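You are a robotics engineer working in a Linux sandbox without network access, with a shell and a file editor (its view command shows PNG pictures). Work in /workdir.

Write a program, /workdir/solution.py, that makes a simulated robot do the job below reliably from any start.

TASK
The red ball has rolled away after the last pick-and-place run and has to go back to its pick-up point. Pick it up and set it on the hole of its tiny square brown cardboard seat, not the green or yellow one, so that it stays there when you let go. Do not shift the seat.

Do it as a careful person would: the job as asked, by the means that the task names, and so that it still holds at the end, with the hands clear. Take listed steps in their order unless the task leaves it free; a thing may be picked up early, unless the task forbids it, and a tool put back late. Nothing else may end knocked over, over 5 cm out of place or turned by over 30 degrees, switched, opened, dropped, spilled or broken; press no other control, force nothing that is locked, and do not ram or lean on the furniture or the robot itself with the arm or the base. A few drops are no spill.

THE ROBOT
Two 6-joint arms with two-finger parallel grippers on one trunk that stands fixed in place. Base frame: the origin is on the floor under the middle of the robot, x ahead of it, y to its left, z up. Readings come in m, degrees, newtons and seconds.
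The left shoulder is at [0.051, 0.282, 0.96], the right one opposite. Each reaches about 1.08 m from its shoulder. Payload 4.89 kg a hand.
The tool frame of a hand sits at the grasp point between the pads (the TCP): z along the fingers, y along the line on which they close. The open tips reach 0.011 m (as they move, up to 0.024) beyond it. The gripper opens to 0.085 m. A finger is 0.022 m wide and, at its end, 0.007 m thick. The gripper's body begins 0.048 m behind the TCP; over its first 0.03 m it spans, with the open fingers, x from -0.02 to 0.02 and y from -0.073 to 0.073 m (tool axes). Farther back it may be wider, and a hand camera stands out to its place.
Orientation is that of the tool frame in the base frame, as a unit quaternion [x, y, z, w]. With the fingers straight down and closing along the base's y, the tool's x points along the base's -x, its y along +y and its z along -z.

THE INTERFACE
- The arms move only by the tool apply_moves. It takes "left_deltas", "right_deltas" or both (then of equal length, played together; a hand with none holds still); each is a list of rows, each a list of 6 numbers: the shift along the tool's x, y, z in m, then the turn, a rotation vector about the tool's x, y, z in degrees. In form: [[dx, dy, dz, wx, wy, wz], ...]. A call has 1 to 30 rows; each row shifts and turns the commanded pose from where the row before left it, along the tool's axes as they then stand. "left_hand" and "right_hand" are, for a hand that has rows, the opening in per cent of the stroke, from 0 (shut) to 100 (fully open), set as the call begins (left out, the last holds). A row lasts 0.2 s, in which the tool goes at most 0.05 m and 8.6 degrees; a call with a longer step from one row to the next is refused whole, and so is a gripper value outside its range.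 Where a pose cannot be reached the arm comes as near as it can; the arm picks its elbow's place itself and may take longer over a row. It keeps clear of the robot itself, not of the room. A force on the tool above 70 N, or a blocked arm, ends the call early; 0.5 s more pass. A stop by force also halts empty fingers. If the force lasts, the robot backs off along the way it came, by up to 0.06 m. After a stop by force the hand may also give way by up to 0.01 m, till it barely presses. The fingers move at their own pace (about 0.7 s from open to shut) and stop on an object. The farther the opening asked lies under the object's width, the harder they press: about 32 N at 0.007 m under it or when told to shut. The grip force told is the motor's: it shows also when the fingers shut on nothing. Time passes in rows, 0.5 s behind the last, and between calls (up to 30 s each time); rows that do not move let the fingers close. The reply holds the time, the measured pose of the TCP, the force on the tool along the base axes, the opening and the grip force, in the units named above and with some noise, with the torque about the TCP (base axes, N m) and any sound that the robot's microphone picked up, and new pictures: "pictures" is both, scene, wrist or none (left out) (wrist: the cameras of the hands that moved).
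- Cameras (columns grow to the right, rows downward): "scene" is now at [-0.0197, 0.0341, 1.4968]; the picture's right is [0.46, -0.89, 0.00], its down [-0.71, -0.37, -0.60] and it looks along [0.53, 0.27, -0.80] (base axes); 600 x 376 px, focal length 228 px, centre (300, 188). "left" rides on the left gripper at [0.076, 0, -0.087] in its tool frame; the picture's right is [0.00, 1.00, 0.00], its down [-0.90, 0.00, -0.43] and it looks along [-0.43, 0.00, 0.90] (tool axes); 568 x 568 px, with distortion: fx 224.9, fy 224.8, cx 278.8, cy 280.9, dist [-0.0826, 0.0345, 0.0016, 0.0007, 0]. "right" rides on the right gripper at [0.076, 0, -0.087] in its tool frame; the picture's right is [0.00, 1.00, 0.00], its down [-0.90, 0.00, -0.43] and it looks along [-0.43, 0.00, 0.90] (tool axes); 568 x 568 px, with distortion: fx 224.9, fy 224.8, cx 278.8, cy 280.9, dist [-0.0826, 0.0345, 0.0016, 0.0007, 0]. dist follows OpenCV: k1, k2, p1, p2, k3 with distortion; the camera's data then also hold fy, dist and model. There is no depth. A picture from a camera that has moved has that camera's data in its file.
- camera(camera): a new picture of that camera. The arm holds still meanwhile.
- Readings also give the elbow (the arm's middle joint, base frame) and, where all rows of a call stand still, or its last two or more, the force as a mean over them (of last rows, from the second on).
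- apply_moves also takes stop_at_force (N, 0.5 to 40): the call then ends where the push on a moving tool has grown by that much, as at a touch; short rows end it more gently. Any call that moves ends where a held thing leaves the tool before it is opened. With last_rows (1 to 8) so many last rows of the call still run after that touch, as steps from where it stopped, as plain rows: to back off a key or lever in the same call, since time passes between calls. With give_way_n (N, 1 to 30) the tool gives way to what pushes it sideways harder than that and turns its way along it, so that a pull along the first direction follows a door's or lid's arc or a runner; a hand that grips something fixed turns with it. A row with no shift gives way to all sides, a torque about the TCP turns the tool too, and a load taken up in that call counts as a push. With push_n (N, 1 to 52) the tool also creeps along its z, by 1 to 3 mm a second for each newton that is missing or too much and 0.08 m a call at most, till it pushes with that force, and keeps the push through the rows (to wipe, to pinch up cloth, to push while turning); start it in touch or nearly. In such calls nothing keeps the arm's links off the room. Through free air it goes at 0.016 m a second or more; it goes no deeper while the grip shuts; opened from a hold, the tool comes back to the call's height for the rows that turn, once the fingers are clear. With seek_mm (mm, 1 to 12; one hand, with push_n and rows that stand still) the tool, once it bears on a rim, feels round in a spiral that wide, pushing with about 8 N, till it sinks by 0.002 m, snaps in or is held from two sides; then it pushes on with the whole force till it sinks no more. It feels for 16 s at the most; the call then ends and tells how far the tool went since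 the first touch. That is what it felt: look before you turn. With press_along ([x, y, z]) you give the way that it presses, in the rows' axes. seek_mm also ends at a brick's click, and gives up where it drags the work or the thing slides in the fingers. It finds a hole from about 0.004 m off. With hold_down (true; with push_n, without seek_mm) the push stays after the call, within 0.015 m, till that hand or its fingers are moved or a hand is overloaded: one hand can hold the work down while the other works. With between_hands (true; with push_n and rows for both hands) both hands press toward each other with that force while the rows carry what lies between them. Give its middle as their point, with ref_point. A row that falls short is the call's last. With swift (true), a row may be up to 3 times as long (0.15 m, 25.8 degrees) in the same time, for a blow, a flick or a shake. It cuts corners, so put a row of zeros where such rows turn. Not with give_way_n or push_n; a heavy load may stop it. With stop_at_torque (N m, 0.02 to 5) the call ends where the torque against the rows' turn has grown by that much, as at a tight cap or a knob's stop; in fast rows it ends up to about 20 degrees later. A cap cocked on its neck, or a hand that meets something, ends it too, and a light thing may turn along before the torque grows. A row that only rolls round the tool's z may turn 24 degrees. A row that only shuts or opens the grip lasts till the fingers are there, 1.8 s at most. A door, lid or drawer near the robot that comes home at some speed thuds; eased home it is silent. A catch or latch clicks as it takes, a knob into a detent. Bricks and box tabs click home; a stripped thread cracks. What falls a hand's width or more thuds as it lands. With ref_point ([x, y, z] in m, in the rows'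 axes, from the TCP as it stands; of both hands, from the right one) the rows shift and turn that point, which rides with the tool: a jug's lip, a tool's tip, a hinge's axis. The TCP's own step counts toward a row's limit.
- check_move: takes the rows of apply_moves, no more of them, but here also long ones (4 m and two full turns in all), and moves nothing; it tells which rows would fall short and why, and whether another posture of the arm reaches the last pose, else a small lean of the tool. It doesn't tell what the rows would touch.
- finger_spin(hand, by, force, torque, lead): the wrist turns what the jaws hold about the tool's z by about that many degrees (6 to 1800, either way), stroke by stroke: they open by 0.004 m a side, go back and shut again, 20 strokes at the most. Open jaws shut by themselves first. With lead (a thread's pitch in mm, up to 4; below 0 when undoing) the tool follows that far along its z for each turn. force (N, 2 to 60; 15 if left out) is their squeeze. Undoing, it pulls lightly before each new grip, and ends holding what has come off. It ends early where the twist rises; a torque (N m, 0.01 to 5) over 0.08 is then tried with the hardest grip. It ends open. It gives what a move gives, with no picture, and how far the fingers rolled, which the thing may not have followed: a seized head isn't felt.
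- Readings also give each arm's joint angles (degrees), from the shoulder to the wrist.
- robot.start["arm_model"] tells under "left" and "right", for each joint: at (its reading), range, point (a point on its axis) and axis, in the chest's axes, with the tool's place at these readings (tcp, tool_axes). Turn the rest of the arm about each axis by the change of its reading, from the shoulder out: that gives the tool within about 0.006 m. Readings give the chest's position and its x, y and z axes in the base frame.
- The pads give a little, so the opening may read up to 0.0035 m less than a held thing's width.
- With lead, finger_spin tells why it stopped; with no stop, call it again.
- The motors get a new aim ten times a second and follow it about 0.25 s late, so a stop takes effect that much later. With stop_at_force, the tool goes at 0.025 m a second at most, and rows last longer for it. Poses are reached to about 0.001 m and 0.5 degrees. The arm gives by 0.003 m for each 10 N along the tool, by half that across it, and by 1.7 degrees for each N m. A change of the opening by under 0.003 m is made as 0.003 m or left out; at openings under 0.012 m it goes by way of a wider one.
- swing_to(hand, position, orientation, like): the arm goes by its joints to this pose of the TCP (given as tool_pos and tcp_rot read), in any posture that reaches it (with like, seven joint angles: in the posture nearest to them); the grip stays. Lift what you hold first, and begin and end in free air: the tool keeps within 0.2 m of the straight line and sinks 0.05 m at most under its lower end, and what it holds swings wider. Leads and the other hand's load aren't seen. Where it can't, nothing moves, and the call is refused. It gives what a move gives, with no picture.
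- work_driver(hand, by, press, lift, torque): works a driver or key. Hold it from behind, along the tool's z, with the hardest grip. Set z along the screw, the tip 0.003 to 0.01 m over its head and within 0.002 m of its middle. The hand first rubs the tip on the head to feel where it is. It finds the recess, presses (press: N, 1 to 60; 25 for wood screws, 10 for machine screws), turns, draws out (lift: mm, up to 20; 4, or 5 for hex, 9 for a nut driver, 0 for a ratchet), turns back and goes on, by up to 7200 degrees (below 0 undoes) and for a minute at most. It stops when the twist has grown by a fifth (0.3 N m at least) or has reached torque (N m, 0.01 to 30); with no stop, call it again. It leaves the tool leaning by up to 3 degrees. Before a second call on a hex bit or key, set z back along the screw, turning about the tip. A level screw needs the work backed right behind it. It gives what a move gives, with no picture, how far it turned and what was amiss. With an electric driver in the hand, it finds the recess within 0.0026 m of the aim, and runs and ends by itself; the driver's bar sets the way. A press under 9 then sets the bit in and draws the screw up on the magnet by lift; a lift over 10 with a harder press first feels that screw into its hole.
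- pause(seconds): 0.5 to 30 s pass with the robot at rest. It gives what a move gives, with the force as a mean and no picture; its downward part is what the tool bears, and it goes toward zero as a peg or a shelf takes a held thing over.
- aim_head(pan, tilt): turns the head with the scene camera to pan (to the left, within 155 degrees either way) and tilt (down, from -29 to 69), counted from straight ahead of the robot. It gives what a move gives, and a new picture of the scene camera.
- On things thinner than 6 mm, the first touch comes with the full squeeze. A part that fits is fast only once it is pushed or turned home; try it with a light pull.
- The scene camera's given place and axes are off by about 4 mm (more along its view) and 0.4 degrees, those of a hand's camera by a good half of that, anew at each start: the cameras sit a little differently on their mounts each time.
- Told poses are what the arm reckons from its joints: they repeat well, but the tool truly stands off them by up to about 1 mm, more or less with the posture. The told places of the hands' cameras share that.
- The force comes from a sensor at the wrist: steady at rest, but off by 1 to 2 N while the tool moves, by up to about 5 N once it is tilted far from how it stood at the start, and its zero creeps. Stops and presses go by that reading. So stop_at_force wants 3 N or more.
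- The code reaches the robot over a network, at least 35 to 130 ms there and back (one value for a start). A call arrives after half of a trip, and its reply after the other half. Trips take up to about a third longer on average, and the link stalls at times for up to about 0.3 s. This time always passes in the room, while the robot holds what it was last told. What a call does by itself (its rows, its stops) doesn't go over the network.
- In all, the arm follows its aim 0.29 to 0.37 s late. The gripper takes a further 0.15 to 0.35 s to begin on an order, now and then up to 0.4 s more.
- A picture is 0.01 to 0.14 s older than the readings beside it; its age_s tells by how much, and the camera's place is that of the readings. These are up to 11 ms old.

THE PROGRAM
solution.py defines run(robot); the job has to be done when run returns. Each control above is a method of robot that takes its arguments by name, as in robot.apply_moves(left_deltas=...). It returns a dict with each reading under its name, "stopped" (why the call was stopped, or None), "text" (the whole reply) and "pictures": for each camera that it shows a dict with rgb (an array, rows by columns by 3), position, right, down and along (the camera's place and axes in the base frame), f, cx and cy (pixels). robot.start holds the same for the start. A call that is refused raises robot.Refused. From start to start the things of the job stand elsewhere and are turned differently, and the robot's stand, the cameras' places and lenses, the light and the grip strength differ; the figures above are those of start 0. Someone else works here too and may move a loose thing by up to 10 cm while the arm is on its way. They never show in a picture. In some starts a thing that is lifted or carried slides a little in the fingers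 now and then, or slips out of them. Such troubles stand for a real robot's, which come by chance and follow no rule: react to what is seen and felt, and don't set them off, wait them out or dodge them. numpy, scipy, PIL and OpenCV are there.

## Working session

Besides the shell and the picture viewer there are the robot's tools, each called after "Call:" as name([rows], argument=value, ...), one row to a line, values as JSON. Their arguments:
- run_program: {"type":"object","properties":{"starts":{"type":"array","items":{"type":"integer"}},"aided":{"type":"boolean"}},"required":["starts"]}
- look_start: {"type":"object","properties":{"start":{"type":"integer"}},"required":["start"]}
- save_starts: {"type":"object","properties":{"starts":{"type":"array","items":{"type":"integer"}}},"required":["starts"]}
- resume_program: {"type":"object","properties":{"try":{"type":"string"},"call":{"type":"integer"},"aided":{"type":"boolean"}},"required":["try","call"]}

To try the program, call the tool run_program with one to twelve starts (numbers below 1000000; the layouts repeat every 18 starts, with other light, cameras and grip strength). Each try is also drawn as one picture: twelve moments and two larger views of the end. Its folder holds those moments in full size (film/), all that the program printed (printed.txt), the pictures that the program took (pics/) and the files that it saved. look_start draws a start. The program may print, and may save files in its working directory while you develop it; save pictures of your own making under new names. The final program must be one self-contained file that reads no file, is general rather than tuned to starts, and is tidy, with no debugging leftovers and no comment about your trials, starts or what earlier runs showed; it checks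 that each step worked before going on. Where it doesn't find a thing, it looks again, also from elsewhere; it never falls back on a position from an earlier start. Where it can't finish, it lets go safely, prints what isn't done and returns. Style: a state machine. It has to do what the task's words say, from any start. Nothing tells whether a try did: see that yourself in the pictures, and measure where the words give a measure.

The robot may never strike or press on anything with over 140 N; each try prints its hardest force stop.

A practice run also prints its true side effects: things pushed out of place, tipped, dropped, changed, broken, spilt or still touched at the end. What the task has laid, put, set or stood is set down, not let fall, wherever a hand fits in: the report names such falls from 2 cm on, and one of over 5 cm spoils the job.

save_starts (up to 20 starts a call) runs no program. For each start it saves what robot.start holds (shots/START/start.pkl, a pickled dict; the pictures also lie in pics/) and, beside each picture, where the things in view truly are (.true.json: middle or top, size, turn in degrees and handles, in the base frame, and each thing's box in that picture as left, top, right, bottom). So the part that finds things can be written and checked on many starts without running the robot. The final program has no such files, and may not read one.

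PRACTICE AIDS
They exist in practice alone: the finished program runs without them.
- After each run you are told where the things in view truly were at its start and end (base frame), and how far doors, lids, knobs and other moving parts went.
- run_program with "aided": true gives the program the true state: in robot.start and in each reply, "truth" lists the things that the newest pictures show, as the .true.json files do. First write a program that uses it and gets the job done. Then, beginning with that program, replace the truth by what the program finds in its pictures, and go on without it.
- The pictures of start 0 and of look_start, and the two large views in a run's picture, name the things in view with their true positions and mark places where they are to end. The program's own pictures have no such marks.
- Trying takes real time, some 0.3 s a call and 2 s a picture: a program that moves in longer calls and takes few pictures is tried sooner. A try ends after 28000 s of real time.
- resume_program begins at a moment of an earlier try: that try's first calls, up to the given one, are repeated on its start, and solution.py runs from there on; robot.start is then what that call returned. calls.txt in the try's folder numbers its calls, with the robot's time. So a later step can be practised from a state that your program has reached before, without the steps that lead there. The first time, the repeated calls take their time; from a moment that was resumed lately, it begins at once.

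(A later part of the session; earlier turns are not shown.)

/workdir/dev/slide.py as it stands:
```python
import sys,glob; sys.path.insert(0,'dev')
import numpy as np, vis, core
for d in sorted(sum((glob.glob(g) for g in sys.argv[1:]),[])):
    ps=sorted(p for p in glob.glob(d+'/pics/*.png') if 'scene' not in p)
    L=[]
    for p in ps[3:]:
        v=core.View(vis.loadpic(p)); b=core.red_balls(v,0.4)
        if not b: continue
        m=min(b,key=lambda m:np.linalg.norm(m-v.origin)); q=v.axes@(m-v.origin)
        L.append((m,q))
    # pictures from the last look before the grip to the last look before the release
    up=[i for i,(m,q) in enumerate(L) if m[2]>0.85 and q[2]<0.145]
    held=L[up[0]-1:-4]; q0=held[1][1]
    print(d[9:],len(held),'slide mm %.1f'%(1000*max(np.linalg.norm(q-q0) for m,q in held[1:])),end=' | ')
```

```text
truly, at the end (base frame, m): red ball middle [0.966, -0.044, 0.773], turned -154.0 degrees; brown ball seat top [0.966, -0.045, 0.757], turned -48.0 degrees; duct tape roll middle [0.832, -0.094, 0.777], turned -90.0 degrees; cardboard chute middle [0.705, -0.106, 0.792], turned -90.0 degrees; cardboard sheet middle [0.833, -0.028, 0.751], turned -92.0 degrees; binder clip jaw middle [0.955, -0.096, 0.761], turned to -0.0 degrees (shut 0.0, open 28.0); white card middle [0.947, -0.093, 0.753], turned -144.0 degrees; binder clip middle [0.954, -0.096, 0.76], turned -70.0 degrees; brown ball seat middle [0.966, -0.045, 0.755], turned -48.0 degrees; upper clip handle middle [0.983, -0.086, 0.759], turned to -0.0 degrees (shut 0.0, open 145.0); lower clip handle middle [0.983, -0.086, 0.754], turned to 0.0 degrees (shut 0.0, open 176.0); monitor screen middle [1.089, -0.056, 0.95], turned to -0.0 degrees (shut 0.0, open 16.0); left mouse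 button middle [0.786, -0.265, 0.774], slid to -0.0 (shut 0.0, open 0.001); brown jumper wire middle [1.017, 0.11, 0.809]; red jumper wire middle [1.016, 0.085, 0.783]; red jumper wire middle [1.018, 0.113, 0.809]
truly, parts that move: lamp shade turns from 0 (shut) to -35 (open) degrees: -0 at the start, -0 to -0 on the way, -0 at the end; right mouse button slides from 0 (shut) to 1 (open) mm: -0 at the start, -0 to -0 on the way, -0 at the end; mouse wheel turns from 0 (shut) to 360 (open) degrees: 0 at the start, 0 to 0 on the way, 0 at the end; left mouse button slides from 0 (shut) to 1 (open) mm: -0 at the start, -0 to -0 on the way, -0 at the end; lamp arm turns from 0 (shut) to 30 (open) degrees: -0 at the start, -0 to -0 on the way, -0 at the end; binder clip jaw turns from 0 (shut) to 28 (open) degrees: -0 at the start, -0 to -0 on the way, -0 at the end; upper clip handle turns from 0 (shut) to 145 (open) degrees: 0 at the start, 0 to 0 on the way, -0 at the end; lower clip handle turns from 0 (shut) to 176 (open) degrees: 0 at the start, 0 to 0 on the way, 0 at the end
Done: the red ball rests on the hole of its seat.

start 123457: the program ran to its end; ended at 71 s after 42 calls; force stops 0; side effects: none; picture: runs/021_start123457/film.png
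truly, at the start (base frame, m): red ball middle [0.561, -0.021, 0.766], turned -138.0 degrees; brown ball seat top [0.966, -0.044, 0.757], turned -48.0 degrees; computer mouse middle [0.76, -0.275, 0.766], turned -98.0 degrees; right mouse button middle [0.782, -0.291, 0.774], slid to -0.0 (shut 0.0, open 0.001); left mouse button middle [0.786, -0.265, 0.774], slid to -0.0 (shut 0.0, open 0.001); mouse wheel middle [0.786, -0.278, 0.773], turned to 0.0 degrees (shut 0.0, open 360.0); cardboard chute middle [0.705, -0.106, 0.792], turned -90.0 degrees; lamp shade middle [0.676, 0.346, 1.127], turned to -0.0 degrees (shut 0.0, open -35.0); duct tape roll middle [0.832, -0.094, 0.777], turned -90.0 degrees; white power cable middle [0.81, 0.229, 0.753]; cardboard sheet middle [0.833, -0.028, 0.751], turned -92.0 degrees; marker pen middle [0.81, 0.4, 0.759], turned -20.0 degrees; cross screwdriver middle [0.665, 0.52, 0.765], turned -87.0 degrees; mouse receiver plug middle [1.0, -0.225, 0.767], turned -22.0 degrees; binder clip middle [0.954, -0.096, 0.76], turned -70.0 degrees; white card middle [0.947, -0.093, 0.753], turned -144.0 degrees
truly, at the end (base frame, m): red ball middle [0.966, -0.044, 0.773], turned -155.0 degrees; brown ball seat top [0.966, -0.044, 0.757], turned -48.0 degrees; duct tape roll middle [0.832, -0.094, 0.777], turned -90.0 degrees; cardboard chute middle [0.705, -0.106, 0.792], turned -90.0 degrees; cardboard sheet middle [0.833, -0.028, 0.751], turned -92.0 degrees; binder clip jaw middle [0.955, -0.096, 0.761], turned to -0.0 degrees (shut 0.0, open 28.0); white card middle [0.947, -0.093, 0.753], turned -144.0 degrees; binder clip middle [0.954, -0.096, 0.76], turned -70.0 degrees; brown ball seat middle [0.966, -0.044, 0.755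], turned -48.0 degrees; upper clip handle middle [0.983, -0.086, 0.759], turned to -0.0 degrees (shut 0.0, open 145.0); lower clip handle middle [0.983, -0.086, 0.754], turned to 0.0 degrees (shut 0.0, open 176.0); monitor screen middle [1.089, -0.056, 0.95], turned to -0.0 degrees (shut 0.0, open 16.0); left mouse button middle [0.786, -0.265, 0.774], slid to -0.0 (shut 0.0, open 0.001); brown jumper wire middle [1.017, 0.11, 0.809]; red jumper wire middle [1.018, 0.113, 0.809]; red jumper wire middle [1.016, 0.085, 0.783]
truly, parts that move: right mouse button slides from 0 (shut) to 1 (open) mm: -0 at the start, -0 to -0 on the way, -0 at the end; left mouse button slides from 0 (shut) to 1 (open) mm: -0 at the start, -0 to -0 on the way, -0 at the end; mouse wheel turns from 0 (shut) to 360 (open) degrees: 0 at the start, 0 to 0 on the way, 0 at the end; lamp shade turns from 0 (shut) to -35 (open) degrees: -0 at the start, -0 to -0 on the way, -0 at the end; binder clip jaw turns from 0 (shut) to 28 (open) degrees: -0 at the start, -0 to -0 on the way, -0 at the end; upper clip handle turns from 0 (shut) to 145 (open) degrees: 0 at the start, 0 to 0 on the way, -0 at the end; lower clip handle turns from 0 (shut) to 176 (open) degrees: 0 at the start, 0 to 0 on the way, 0 at the end; monitor screen turns from 0 (shut) to 16 (open) degrees: -0 at the start, -0 to -0 on the way, -0 at the end
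Done: the red ball rests on the hole of its seat.

start 271828: the program ran to its end; ended at 72 s after 43 calls; force stops 0; side effects: none; picture: runs/021_start271828/film.png
truly, at the start (base frame, m): red ball middle [0.565, -0.131, 0.766], turned -166.0 degrees; brown ball seat top [0.966, -0.044, 0.757], turned -48.0 degrees; lamp shade middle [0.676, 0.346, 1.127], turned to -0.0 degrees (shut 0.0, open -35.0); right mouse button middle [0.782, -0.291, 0.774], slid to -0.0 (shut 0.0, open 0.001); computer mouse middle [0.76, -0.275, 0.766], turned -98.0 degrees; mouse wheel middle [0.786, -0.278, 0.773], turned to 0.0 degrees (shut 0.0, open 360.0); white power cable middle [0.81, 0.229, 0.753]; left mouse button middle [0.786, -0.265, 0.774], slid to -0.0 (shut 0.0, open 0.001); cardboard chute middle [0.705, -0.106, 0.792], turned -90.0 degrees; cardboard sheet middle [0.833, -0.027, 0.751], turned -92.0 degrees; marker pen middle [0.81, 0.4, 0.759], turned -20.0 degrees; duct tape roll middle [0.832, -0.094, 0.777], turned -90.0 degrees; three-pin coupler middle [0.914, 0.161, 0.751], turned -50.0 degrees; three-pin plug middle [0.922, 0.152, 0.751], turned 40.0 degrees; white power plug middle [0.934, 0.164, 0.763], turned -125.0 degrees
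truly, at the end (base frame, m): red ball middle [0.966, -0.044, 0.773], turned -173.0 degrees; brown ball seat top [0.966, -0.044, 0.757], turned -48.0 degrees; duct tape roll middle [0.832, -0.094, 0.777], turned -90.0 degrees; cardboard chute middle [0.705, -0.106, 0.792], turned -90.0 degrees; cardboard sheet middle [0.833, -0.027, 0.751], turned -92.0 degrees; binder clip jaw middle [0.955, -0.096, 0.761], turned to -0.0 degrees (shut 0.0, open 28.0); binder clip middle [0.954, -0.096, 0.76], turned -70.0 degrees; white card middle [0.947, -0.093, 0.753], turned -144.0 degrees; brown ball seat middle [0.966, -0.044, 0.755], turned -48.0 degrees; upper clip handle middle [0.983, -0.085, 0.759], turned to -0.0 degrees (shut 0.0, open 145.0); left mouse button middle [0.786, -0.265, 0.774], slid to -0.0 (shut 0.0, open 0.001); lower clip handle middle [0.983, -0.085, 0.754], turned to 0.0 degrees (shut 0.0, open 176.0); monitor screen middle [1.089, -0.056, 0.95], turned to -0.0 degrees (shut 0.0, open 16.0); mouse wheel middle [0.786, -0.278, 0.773], turned to 0.0 degrees (shut 0.0, open 360.0); computer mouse middle [0.76, -0.275, 0.766], turned -98.0 degrees; right mouse button middle [0.782, -0.291, 0.774], slid to -0.0 (shut 0.0, open 0.001)
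truly, parts that move: lamp shade turns from 0 (shut) to -35 (open) degrees: -0 at the start, -0 to -0 on the way, -0 at the end; right mouse button slides from 0 (shut) to 1 (open) mm: -0 at the start, -0 to -0 on the way, -0 at the end; mouse wheel turns from 0 (shut) to 360 (open) degrees: 0 at the start, 0 to 0 on the way, 0 at the end; left mouse button slides from 0 (shut) to 1 (open) mm: -0 at the start, -0 to -0 on the way, -0 at the end; binder clip jaw turns from 0 (shut) to 28 (open) degrees: -0 at the start, -0 to -0 on the way, -0 at the end; upper clip handle turns from 0 (shut) to 145 (open) degrees: 0 at the start, 0 to 0 on the way, -0 at the end; lower clip handle turns from 0 (shut) to 176 (open) degrees: 0 at the start, 0 to 0 on the way, 0 at the end; monitor screen turns from 0 (shut) to 16 (open) degrees: -0 at the start, -0 to -0 on the way, -0 at the end
Done: the red ball rests on the hole of its seat.

start 314159: the program ran to its end; ended at 76 s after 44 calls; force stops 0; side effects: none; picture: runs/021_start314159/film.png
truly, at the start (base frame, m): red ball middle [0.476, 0.045, 0.766], turned -143.0 degrees; brown ball seat top [0.866, 0.006, 0.757], turned -48.0 degrees; lamp shade middle [0.576, 0.396, 1.127], turned to -0.0 degrees (shut 0.0, open -35.0); right mouse button middle [0.682, -0.241, 0.774], slid to -0.0 (shut 0.0, open 0.001); mouse wheel middle [0.686, -0.228, 0.773], turned to 0.0 degrees (shut 0.0, open 360.0); left mouse button middle [0.686, -0.215, 0.774], slid to -0.0 (shut 0.0, open 0.001); computer mouse middle [0.66, -0.225, 0.766], turned -98.0 degrees; cardboard chute middle [0.605, -0.056, 0.792], turned -90.0 degrees; duct tape roll middle [0.732, -0.044, 0.777], turned -90.0 degrees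; mouse receiver plug middle [0.9, -0.175, 0.767], turned -22.0 degrees; white power cable middle [0.71, 0.279, 0.753]; monitor power button middle [0.965, -0.16, 0.834], slid to -0.0 (shut 0.0, open 0.002); beige computer lid middle [0.926, -0.135, 0.781], turned -112.0 degrees; binder clip middle [0.854, -0.046, 0.76], turned -70.0 degrees; binder clip jaw middle [0.855, -0.046, 0.761], turned to -0.0 degrees (shut 0.0, open 28.0); white card middle [0.847, -0.043, 0.753], turned -144.0 degrees
truly, at the end (base frame, m): red ball middle [0.866, 0.006, 0.773], turned -164.0 degrees; brown ball seat top [0.866, 0.006, 0.757], turned -48.0 degrees; duct tape roll middle [0.732, -0.044, 0.777], turned -90.0 degrees; cardboard chute middle [0.605, -0.056, 0.792], turned -90.0 degrees; cardboard sheet middle [0.733, 0.023, 0.751], turned -92.0 degrees; lamp shade middle [0.576, 0.396, 1.127], turned to -0.0 degrees (shut 0.0, open -35.0); binder clip jaw middle [0.855, -0.046, 0.761], turned to -0.0 degrees (shut 0.0, open 28.0); white card middle [0.847, -0.043, 0.753], turned -144.0 degrees; binder clip middle [0.854, -0.046, 0.76], turned -70.0 degrees; brown ball seat middle [0.866, 0.006, 0.755], turned -48.0 degrees; upper clip handle middle [0.883, -0.036, 0.759], turned to -0.0 degrees (shut 0.0, open 145.0); lower clip handle middle [0.883, -0.036, 0.754], turned to 0.0 degrees (shut 0.0, open 176.0); monitor screen middle [0.989, -0.006, 0.95], turned to -0.0 degrees (shut 0.0, open 16.0); brown jumper wire middle [0.918, 0.16, 0.809]; red jumper wire middle [0.918, 0.164, 0.809]; red jumper wire middle [0.916, 0.135, 0.783]
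truly, parts that move: lamp shade turns from 0 (shut) to -35 (open) degrees: -0 at the start, -0 to -0 on the way, -0 at the end; right mouse button slides from 0 (shut) to 1 (open) mm: -0 at the start, -0 to -0 on the way, -0 at the end; mouse wheel turns from 0 (shut) to 360 (open) degrees: 0 at the start, 0 to 0 on the way, 0 at the end; left mouse button slides from 0 (shut) to 1 (open) mm: -0 at the start, -0 to -0 on the way, -0 at the end; monitor power button slides from 0 (shut) to 2 (open) mm: -0 at the start, -0 to -0 on the way, -0 at the end; binder clip jaw turns from 0 (shut) to 28 (open) degrees: -0 at the start, -0 to -0 on the way, -0 at the end; monitor screen turns from 0 (shut) to 16 (open) degrees: -0 at the start, -0 to -0 on the way, -0 at the end; upper clip handle turns from 0 (shut) to 145 (open) degrees: 0 at the start, 0 to 0 on the way, -0 at the end
Done: the red ball rests on the hole of its seat.

start 486210: the program ran to its end; ended at 68 s after 42 calls; force stops 0; side effects: none; picture: runs/021_start486210/film.png
truly, at the start (base frame, m): red ball middle [0.526, 0.066, 0.766], turned 33.0 degrees; brown ball seat top [0.916, 0.106, 0.757], turned -48.0 degrees; computer mouse middle [0.71, -0.125, 0.766], turned -98.0 degrees; cardboard chute middle [0.655, 0.044, 0.792], turned -90.0 degrees; right mouse button middle [0.732, -0.141, 0.774], slid to -0.0 (shut 0.0, open 0.001); lamp shade middle [0.626, 0.496, 1.127], turned to -0.0 degrees (shut 0.0, open -35.0); left mouse button middle [0.736, -0.115, 0.774], slid to -0.0 (shut 0.0, open 0.001); mouse wheel middle [0.736, -0.128, 0.773], turned to 0.0 degrees (shut 0.0, open 360.0); duct tape roll middle [0.782, 0.056, 0.777], turned -90.0 degrees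; cardboard sheet middle [0.783, 0.123, 0.751], turned -92.0 degrees; white power cable middle [0.76, 0.379, 0.753]; binder clip middle [0.904, 0.054, 0.76], turned -70.0 degrees; white card middle [0.897, 0.057, 0.753], turned -144.0 degrees; binder clip jaw middle [0.905, 0.054, 0.761], turned to -0.0 degrees (shut 0.0, open 28.0)
truly, at the end (base frame, m): red ball middle [0.916, 0.105, 0.773], turned 19.0 degrees; brown ball seat top [0.916, 0.105, 0.757], turned -48.0 degrees; duct tape roll middle [0.782, 0.056, 0.777], turned -90.0 degrees; cardboard chute middle [0.655, 0.044, 0.792], turned -90.0 degrees; cardboard sheet middle [0.783, 0.123, 0.751], turned -92.0 degrees; binder clip jaw middle [0.905, 0.054, 0.761], turned to -0.0 degrees (shut 0.0, open 28.0); binder clip middle [0.904, 0.054, 0.76], turned -70.0 degrees; white card middle [0.897, 0.057, 0.753], turned -144.0 degrees; brown ball seat middle [0.916, 0.105, 0.755], turned -48.0 degrees; upper clip handle middle [0.933, 0.064, 0.759], turned to -0.0 degrees (shut 0.0, open 145.0); lower clip handle middle [0.933, 0.064, 0.754], turned to 0.0 degrees (shut 0.0, open 176.0); left mouse button middle [0.736, -0.115, 0.774], slid to -0.0 (shut 0.0, open 0.001); monitor screen middle [1.04, 0.094, 0.95], turned to -0.0 degrees (shut 0.0, open 16.0); mouse wheel middle [0.736, -0.128, 0.773], turned to 0.0 degrees (shut 0.0, open 360.0); lamp shade middle [0.626, 0.496, 1.127], turned to -0.0 degrees (shut 0.0, open -35.0); computer mouse middle [0.71, -0.125, 0.766], turned -98.0 degrees
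truly, parts that move: right mouse button slides from 0 (shut) to 1 (open) mm: -0 at the start, -0 to -0 on the way, -0 at the end; lamp shade turns from 0 (shut) to -35 (open) degrees: -0 at the start, -0 to -0 on the way, -0 at the end; left mouse button slides from 0 (shut) to 1 (open) mm: -0 at the start, -0 to -0 on the way, -0 at the end; mouse wheel turns from 0 (shut) to 360 (open) degrees: 0 at the start, 0 to 0 on the way, 0 at the end; binder clip jaw turns from 0 (shut) to 28 (open) degrees: -0 at the start, -0 to -0 on the way, -0 at the end; upper clip handle turns from 0 (shut) to 145 (open) degrees: 0 at the start, 0 to 0 on the way, -0 at the end; lower clip handle turns from 0 (shut) to 176 (open) degrees: 0 at the start, 0 to 0 on the way, 0 at the end; monitor screen turns from 0 (shut) to 16 (open) degrees: -0 at the start, -0 to -0 on the way, -0 at the end
Done: the red ball rests on the hole of its seat.

start 577215: the program ran to its end; ended at 73 s after 42 calls; force stops 0; side effects: none; picture: runs/021_start577215/film.png
truly, at the start (base frame, m): red ball middle [0.513, -0.174, 0.766], turned -149.0 degrees; brown ball seat top [0.866, -0.094, 0.757], turned -48.0 degrees; lamp shade middle [0.576, 0.296, 1.127], turned to -0.0 degrees (shut 0.0, open -35.0); computer mouse middle [0.66, -0.325, 0.766], turned -98.0 degrees; right mouse button middle [0.682, -0.341, 0.774], slid to -0.0 (shut 0.0, open 0.001); left mouse button middle [0.686, -0.315, 0.774], slid to -0.0 (shut 0.0, open 0.001); cardboard chute middle [0.605, -0.156, 0.792], turned -90.0 degrees; mouse wheel middle [0.686, -0.328, 0.773], turned to 0.0 degrees (shut 0.0, open 360.0); white power cable middle [0.71, 0.179, 0.753]; duct tape roll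 middle [0.732, -0.144, 0.777], turned -90.0 degrees; cardboard sheet middle [0.733, -0.077, 0.751], turned -92.0 degrees; lamp arm middle [0.743, 0.391, 1.189], turned to -0.0 degrees (shut 0.0, open 30.0); three-pin coupler middle [0.814, 0.111, 0.751], turned -50.0 degrees; white power plug middle [0.834, 0.114, 0.763], turned -125.0 degrees; three-pin plug middle [0.822, 0.102, 0.751], turned 40.0 degrees; marker pen middle [0.71, 0.35, 0.759], turned -20.0 degrees
truly, at the end (base frame, m): red ball middle [0.866, -0.094, 0.773], turned -156.0 degrees; brown ball seat top [0.866, -0.094, 0.757], turned -48.0 degrees; duct tape roll middle [0.732, -0.144, 0.777], turned -90.0 degrees; cardboard chute middle [0.605, -0.156, 0.792], turned -90.0 degrees; lamp shade middle [0.576, 0.296, 1.127], turned to -0.0 degrees (shut 0.0, open -35.0); cardboard sheet middle [0.733, -0.077, 0.751], turned -92.0 degrees; binder clip jaw middle [0.855, -0.146, 0.761], turned to -0.0 degrees (shut 0.0, open 28.0); binder clip middle [0.854, -0.146, 0.76], turned -70.0 degrees; white card middle [0.847, -0.143, 0.753], turned -144.0 degrees; brown ball seat middle [0.866, -0.094, 0.755], turned -48.0 degrees; left mouse button middle [0.686, -0.315, 0.774], slid to -0.0 (shut 0.0, open 0.001); upper clip handle middle [0.883, -0.135, 0.759], turned to -0.0 degrees (shut 0.0, open 145.0); lower clip handle middle [0.883, -0.135, 0.754], turned to 0.0 degrees (shut 0.0, open 176.0); mouse wheel middle [0.686, -0.328, 0.773], turned to 0.0 degrees (shut 0.0, open 360.0); monitor screen middle [0.989, -0.106, 0.95], turned to -0.0 degrees (shut 0.0, open 16.0); computer mouse middle [0.66, -0.325, 0.766], turned -98.0 degrees
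truly, parts that move: lamp shade turns from 0 (shut) to -35 (open) degrees: -0 at the start, -0 to -0 on the way, -0 at the end; right mouse button slides from 0 (shut) to 1 (open) mm: -0 at the start, -0 to -0 on the way, -0 at the end; left mouse button slides from 0 (shut) to 1 (open) mm: -0 at the start, -0 to -0 on the way, -0 at the end; mouse wheel turns from 0 (shut) to 360 (open) degrees: 0 at the start, 0 to 0 on the way, 0 at the end; lamp arm turns from 0 (shut) to 30 (open) degrees: -0 at the start, -0 to -0 on the way, -0 at the end; binder clip jaw turns from 0 (shut) to 28 (open) degrees: -0 at the start, -0 to -0 on the way, -0 at the end; upper clip handle turns from 0 (shut) to 145 (open) degrees: 0 at the start, 0 to 0 on the way, -0 at the end; lower clip handle turns from 0 (shut) to 176 (open) degrees: 0 at the start, 0 to 0 on the way, 0 at the end
Done: the red ball rests on the hole of its seat.

start 661803: the program ran to its end; ended at 68 s after 42 calls; force stops 0; side effects: none; picture: runs/021_start661803/film.png
truly, at the start (base frame, m): red ball middle [0.523, -0.062, 0.766], turned 142.0 degrees; brown ball seat top [0.916, 0.006, 0.757], turned -48.0 degrees; lamp shade middle [0.626, 0.396, 1.127], turned to -0.0 degrees (shut 0.0, open -35.0); right mouse button middle [0.732, -0.241, 0.774], slid to -0.0 (shut 0.0, open 0.001); computer mouse middle [0.71, -0.225, 0.766], turned -98.0 degrees; mouse wheel middle [0.736, -0.228, 0.773], turned to 0.0 degrees (shut 0.0, open 360.0); left mouse button middle [0.736, -0.215, 0.774], slid to -0.0 (shut 0.0, open 0.001); cardboard chute middle [0.655, -0.056, 0.792], turned -90.0 degrees; duct tape roll middle [0.782, -0.044, 0.777], turned -90.0 degrees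; white power cable middle [0.76, 0.279, 0.753]; cardboard sheet middle [0.783, 0.023, 0.751], turned -92.0 degrees; lamp arm middle [0.793, 0.491, 1.189], turned to -0.0 degrees (shut 0.0, open 30.0); mouse receiver plug middle [0.95, -0.175, 0.767], turned -22.0 degrees; marker pen middle [0.76, 0.45, 0.759], turned -20.0 degrees; white card middle [0.897, -0.043, 0.753], turned -144.0 degrees; beige computer lid middle [0.976, -0.135, 0.781], turned -112.0 degrees
truly, at the end (base frame, m): red ball middle [0.916, 0.006, 0.773], turned 130.0 degrees; brown ball seat top [0.916, 0.006, 0.757], turned -48.0 degrees; duct tape roll middle [0.782, -0.044, 0.777], turned -90.0 degrees; cardboard chute middle [0.655, -0.056, 0.792], turned -90.0 degrees; cardboard sheet middle [0.783, 0.023, 0.751], turned -92.0 degrees; binder clip jaw middle [0.905, -0.046, 0.761], turned to -0.0 degrees (shut 0.0, open 28.0); binder clip middle [0.904, -0.046, 0.76], turned -70.0 degrees; white card middle [0.897, -0.043, 0.753], turned -144.0 degrees; brown ball seat middle [0.916, 0.006, 0.755], turned -48.0 degrees; lamp shade middle [0.626, 0.396, 1.127], turned to -0.0 degrees (shut 0.0, open -35.0); upper clip handle middle [0.933, -0.036, 0.759], turned to -0.0 degrees (shut 0.0, open 145.0); lower clip handle middle [0.933, -0.036, 0.754], turned to 0.0 degrees (shut 0.0, open 176.0); left mouse button middle [0.736, -0.215, 0.774], slid to -0.0 (shut 0.0, open 0.001); monitor screen middle [1.039, -0.006, 0.95], turned to -0.0 degrees (shut 0.0, open 16.0); mouse wheel middle [0.736, -0.228, 0.773], turned to 0.0 degrees (shut 0.0, open 360.0); computer mouse middle [0.71, -0.225, 0.766], turned -98.0 degrees
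truly, parts that move: lamp shade turns from 0 (shut) to -35 (open) degrees: -0 at the start, -0 to -0 on the way, -0 at the end; right mouse button slides from 0 (shut) to 1 (open) mm: -0 at the start, -0 to -0 on the way, -0 at the end; mouse wheel turns from 0 (shut) to 360 (open) degrees: 0 at the start, 0 to 0 on the way, 0 at the end; left mouse button slides from 0 (shut) to 1 (open) mm: -0 at the start, -0 to -0 on the way, -0 at the end; lamp arm turns from 0 (shut) to 30 (open) degrees: -0 at the start, -0 to -0 on the way, -0 at the end; binder clip jaw turns from 0 (shut) to 28 (open) degrees: -0 at the start, -0 to -0 on the way, -0 at the end; upper clip handle turns from 0 (shut) to 145 (open) degrees: 0 at the start, 0 to 0 on the way, -0 at the end; lower clip handle turns from 0 (shut) to 176 (open) degrees: 0 at the start, 0 to 0 on the way, 0 at the end
Done: the red ball rests on the hole of its seat.

start 802701: the program ran to its end; ended at 67 s after 42 calls; force stops 0; side effects: none; picture: runs/021_start802701/film.png
truly, at the start (base frame, m): red ball middle [0.513, -0.174, 0.766], turned -149.0 degrees; brown ball seat top [0.866, -0.094, 0.757], turned -48.0 degrees; computer mouse middle [0.66, -0.325, 0.766], turned -98.0 degrees; cardboard chute middle [0.605, -0.156, 0.792], turned -90.0 degrees; right mouse button middle [0.682, -0.341, 0.774], slid to -0.0 (shut 0.0, open 0.001); left mouse button middle [0.686, -0.315, 0.774], slid to -0.0 (shut 0.0, open 0.001); mouse wheel middle [0.686, -0.328, 0.773], turned to 0.0 degrees (shut 0.0, open 360.0); duct tape roll middle [0.732, -0.144, 0.777], turned -90.0 degrees; white power cable middle [0.71, 0.179, 0.753]; cardboard sheet middle [0.733, -0.077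, 0.751], turned -92.0 degrees; marker pen middle [0.71, 0.35, 0.759], turned -20.0 degrees; lamp arm middle [0.743, 0.391, 1.189], turned to -0.0 degrees (shut 0.0, open 30.0); cross screwdriver middle [0.565, 0.47, 0.765], turned -87.0 degrees; three-pin coupler middle [0.814, 0.111, 0.751], turned -50.0 degrees; binder clip middle [0.854, -0.146, 0.76], turned -70.0 degrees; white card middle [0.847, -0.143, 0.753], turned -144.0 degrees
truly, at the end (base frame, m): red ball middle [0.866, -0.094, 0.773], turned -156.0 degrees; brown ball seat top [0.866, -0.094, 0.757], turned -48.0 degrees; duct tape roll middle [0.732, -0.144, 0.777], turned -90.0 degrees; cardboard chute middle [0.605, -0.156, 0.792], turned -90.0 degrees; lamp shade middle [0.576, 0.296, 1.127], turned to -0.0 degrees (shut 0.0, open -35.0); cardboard sheet middle [0.733, -0.077, 0.751], turned -92.0 degrees; binder clip jaw middle [0.855, -0.146, 0.761], turned to -0.0 degrees (shut 0.0, open 28.0); binder clip middle [0.854, -0.146, 0.76], turned -70.0 degrees; white card middle [0.847, -0.143, 0.753], turned -144.0 degrees; brown ball seat middle [0.866, -0.094, 0.755], turned -48.0 degrees; left mouse button middle [0.686, -0.315, 0.774], slid to -0.0 (shut 0.0, open 0.001); upper clip handle middle [0.883, -0.135, 0.759], turned to -0.0 degrees (shut 0.0, open 145.0); lower clip handle middle [0.883, -0.135, 0.754], turned to 0.0 degrees (shut 0.0, open 176.0); mouse wheel middle [0.686, -0.328, 0.773], turned to 0.0 degrees (shut 0.0, open 360.0); monitor screen middle [0.989, -0.106, 0.95], turned to -0.0 degrees (shut 0.0, open 16.0); computer mouse middle [0.66, -0.325, 0.766], turned -98.0 degrees
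truly, parts that move: right mouse button slides from 0 (shut) to 1 (open) mm: -0 at the start, -0 to -0 on the way, -0 at the end; left mouse button slides from 0 (shut) to 1 (open) mm: -0 at the start, -0 to -0 on the way, -0 at the end; mouse wheel turns from 0 (shut) to 360 (open) degrees: 0 at the start, 0 to 0 on the way, 0 at the end; lamp arm turns from 0 (shut) to 30 (open) degrees: -0 at the start, -0 to -0 on the way, -0 at the end; binder clip jaw turns from 0 (shut) to 28 (open) degrees: -0 at the start, -0 to -0 on the way, -0 at the end; upper clip handle turns from 0 (shut) to 145 (open) degrees: 0 at the start, 0 to 0 on the way, -0 at the end; lower clip handle turns from 0 (shut) to 176 (open) degrees: 0 at the start, 0 to 0 on the way, 0 at the end; monitor screen turns from 0 (shut) to 16 (open) degrees: -0 at the start, -0 to -0 on the way, -0 at the end
Done: the red ball rests on the hole of its seat.

start 999331: the program ran to its end; ended at 84 s after 50 calls; force stops 0; side effects: none; picture: runs/021_start999331/film.png
truly, at the start (base frame, m): red ball middle [0.667, 0.044, 0.766], turned 32.0 degrees; brown ball seat top [1.016, 0.056, 0.757], turned -48.0 degrees; white power cable middle [0.86, 0.329, 0.753]; computer mouse middle [0.81, -0.175, 0.766], turned -98.0 degrees; right mouse button middle [0.832, -0.191, 0.774], slid to -0.0 (shut 0.0, open 0.001); mouse wheel middle [0.836, -0.178, 0.773], turned to 0.0 degrees (shut 0.0, open 360.0); left mouse button middle [0.836, -0.165, 0.774], slid to -0.0 (shut 0.0, open 0.001); cardboard chute middle [0.755, -0.006, 0.792], turned -90.0 degrees; marker pen middle [0.86, 0.5, 0.759], turned -20.0 degrees; cross screwdriver middle [0.715, 0.62, 0.765],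 turned -87.0 degrees; lamp arm middle [0.893, 0.541, 1.189], turned to -0.0 degrees (shut 0.0, open 30.0); three-pin coupler middle [0.964, 0.26, 0.751], turned -50.0 degrees; yellow ball middle [0.8, 0.62, 0.77], turned -90.0 degrees; white power plug middle [0.984, 0.264, 0.763], turned -125.0 degrees; three-pin plug middle [0.972, 0.251, 0.751], turned 40.0 degrees; cardboard sheet middle [0.883, 0.072, 0.751], turned -92.0 degrees
truly, at the end (base frame, m): red ball middle [1.016, 0.056, 0.773], turned 44.0 degrees; brown ball seat top [1.016, 0.056, 0.757], turned -48.0 degrees; duct tape roll middle [0.882, 0.006, 0.777], turned -90.0 degrees; cardboard chute middle [0.755, -0.006, 0.792], turned -90.0 degrees; cardboard sheet middle [0.883, 0.072, 0.751], turned -92.0 degrees; binder clip jaw middle [1.005, 0.004, 0.761], turned to -0.0 degrees (shut 0.0, open 28.0); white card middle [0.997, 0.007, 0.753], turned -144.0 degrees; binder clip middle [1.004, 0.004, 0.76], turned -70.0 degrees; brown ball seat middle [1.016, 0.056, 0.755], turned -48.0 degrees; upper clip handle middle [1.033, 0.014, 0.759], turned to -0.0 degrees (shut 0.0, open 145.0); lower clip handle middle [1.033, 0.014, 0.754], turned to 0.0 degrees (shut 0.0, open 176.0); monitor screen middle [1.14, 0.044, 0.95], turned to -0.0 degrees (shut 0.0, open 16.0); left mouse button middle [0.836, -0.165, 0.774], slid to -0.0 (shut 0.0, open 0.001); mouse wheel middle [0.836, -0.178, 0.773], turned to 0.0 degrees (shut 0.0, open 360.0); brown jumper wire middle [1.068, 0.21, 0.809]; red jumper wire middle [1.066, 0.185, 0.783]
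truly, parts that move: right mouse button slides from 0 (shut) to 1 (open) mm: -0 at the start, -0 to -0 on the way, -0 at the end; mouse wheel turns from 0 (shut) to 360 (open) degrees: 0 at the start, 0 to 0 on the way, 0 at the end; left mouse button slides from 0 (shut) to 1 (open) mm: -0 at the start, -0 to -0 on the way, -0 at the end; lamp arm turns from 0 (shut) to 30 (open) degrees: -0 at the start, -0 to -0 on the way, -0 at the end; binder clip jaw turns from 0 (shut) to 28 (open) degrees: -0 at the start, -0 to -0 on the way, -0 at the end; upper clip handle turns from 0 (shut) to 145 (open) degrees: 0 at the start, 0 to 0 on the way, -0 at the end; lower clip handle turns from 0 (shut) to 176 (open) degrees: 0 at the start, 0 to 0 on the way, 0 at the end; monitor screen turns from 0 (shut) to 16 (open) degrees: -0 at the start, -0 to -0 on the way, -0 at the end
Done: the red ball rests on the hole of its seat.
```

```bash
cd /workdir && python dev/slide.py 'runs/021_*'; echo; cmp solution.py runs/021_start999331/solution.py && cmp solution.py dev/core.py && echo "solution.py is the tested file"; grep -n "^import\|^from\|print(" solution.py
```

```text
start123457 7 slide mm 0.9 | start18244 7 slide mm 1.3 | start271828 7 slide mm 0.7 | start314159 7 slide mm 4.5 | start486210 7 slide mm 5.9 | start52907 8 slide mm 0.4 | start577215 7 slide mm 5.3 | start661803 7 slide mm 2.5 | start7351 8 slide mm 1.2 | start802701 7 slide mm 3.7 | start90013 7 slide mm 1.5 | start999331 9 slide mm 3.2 | 
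solution.py is the tested file
14:from collections import Counter
15:from contextlib import suppress
16:from itertools import product
18:import cv2
19:import numpy as np
20:from scipy import ndimage
21:from scipy.spatial.transform import Rotation
500:                print(f"{state.__name__} broke off: {reason}")
753:        print("Done: the red ball rests on the hole of its seat.")
756:        print(f"Not done: the red ball is not on its seat; {reason}.")
```

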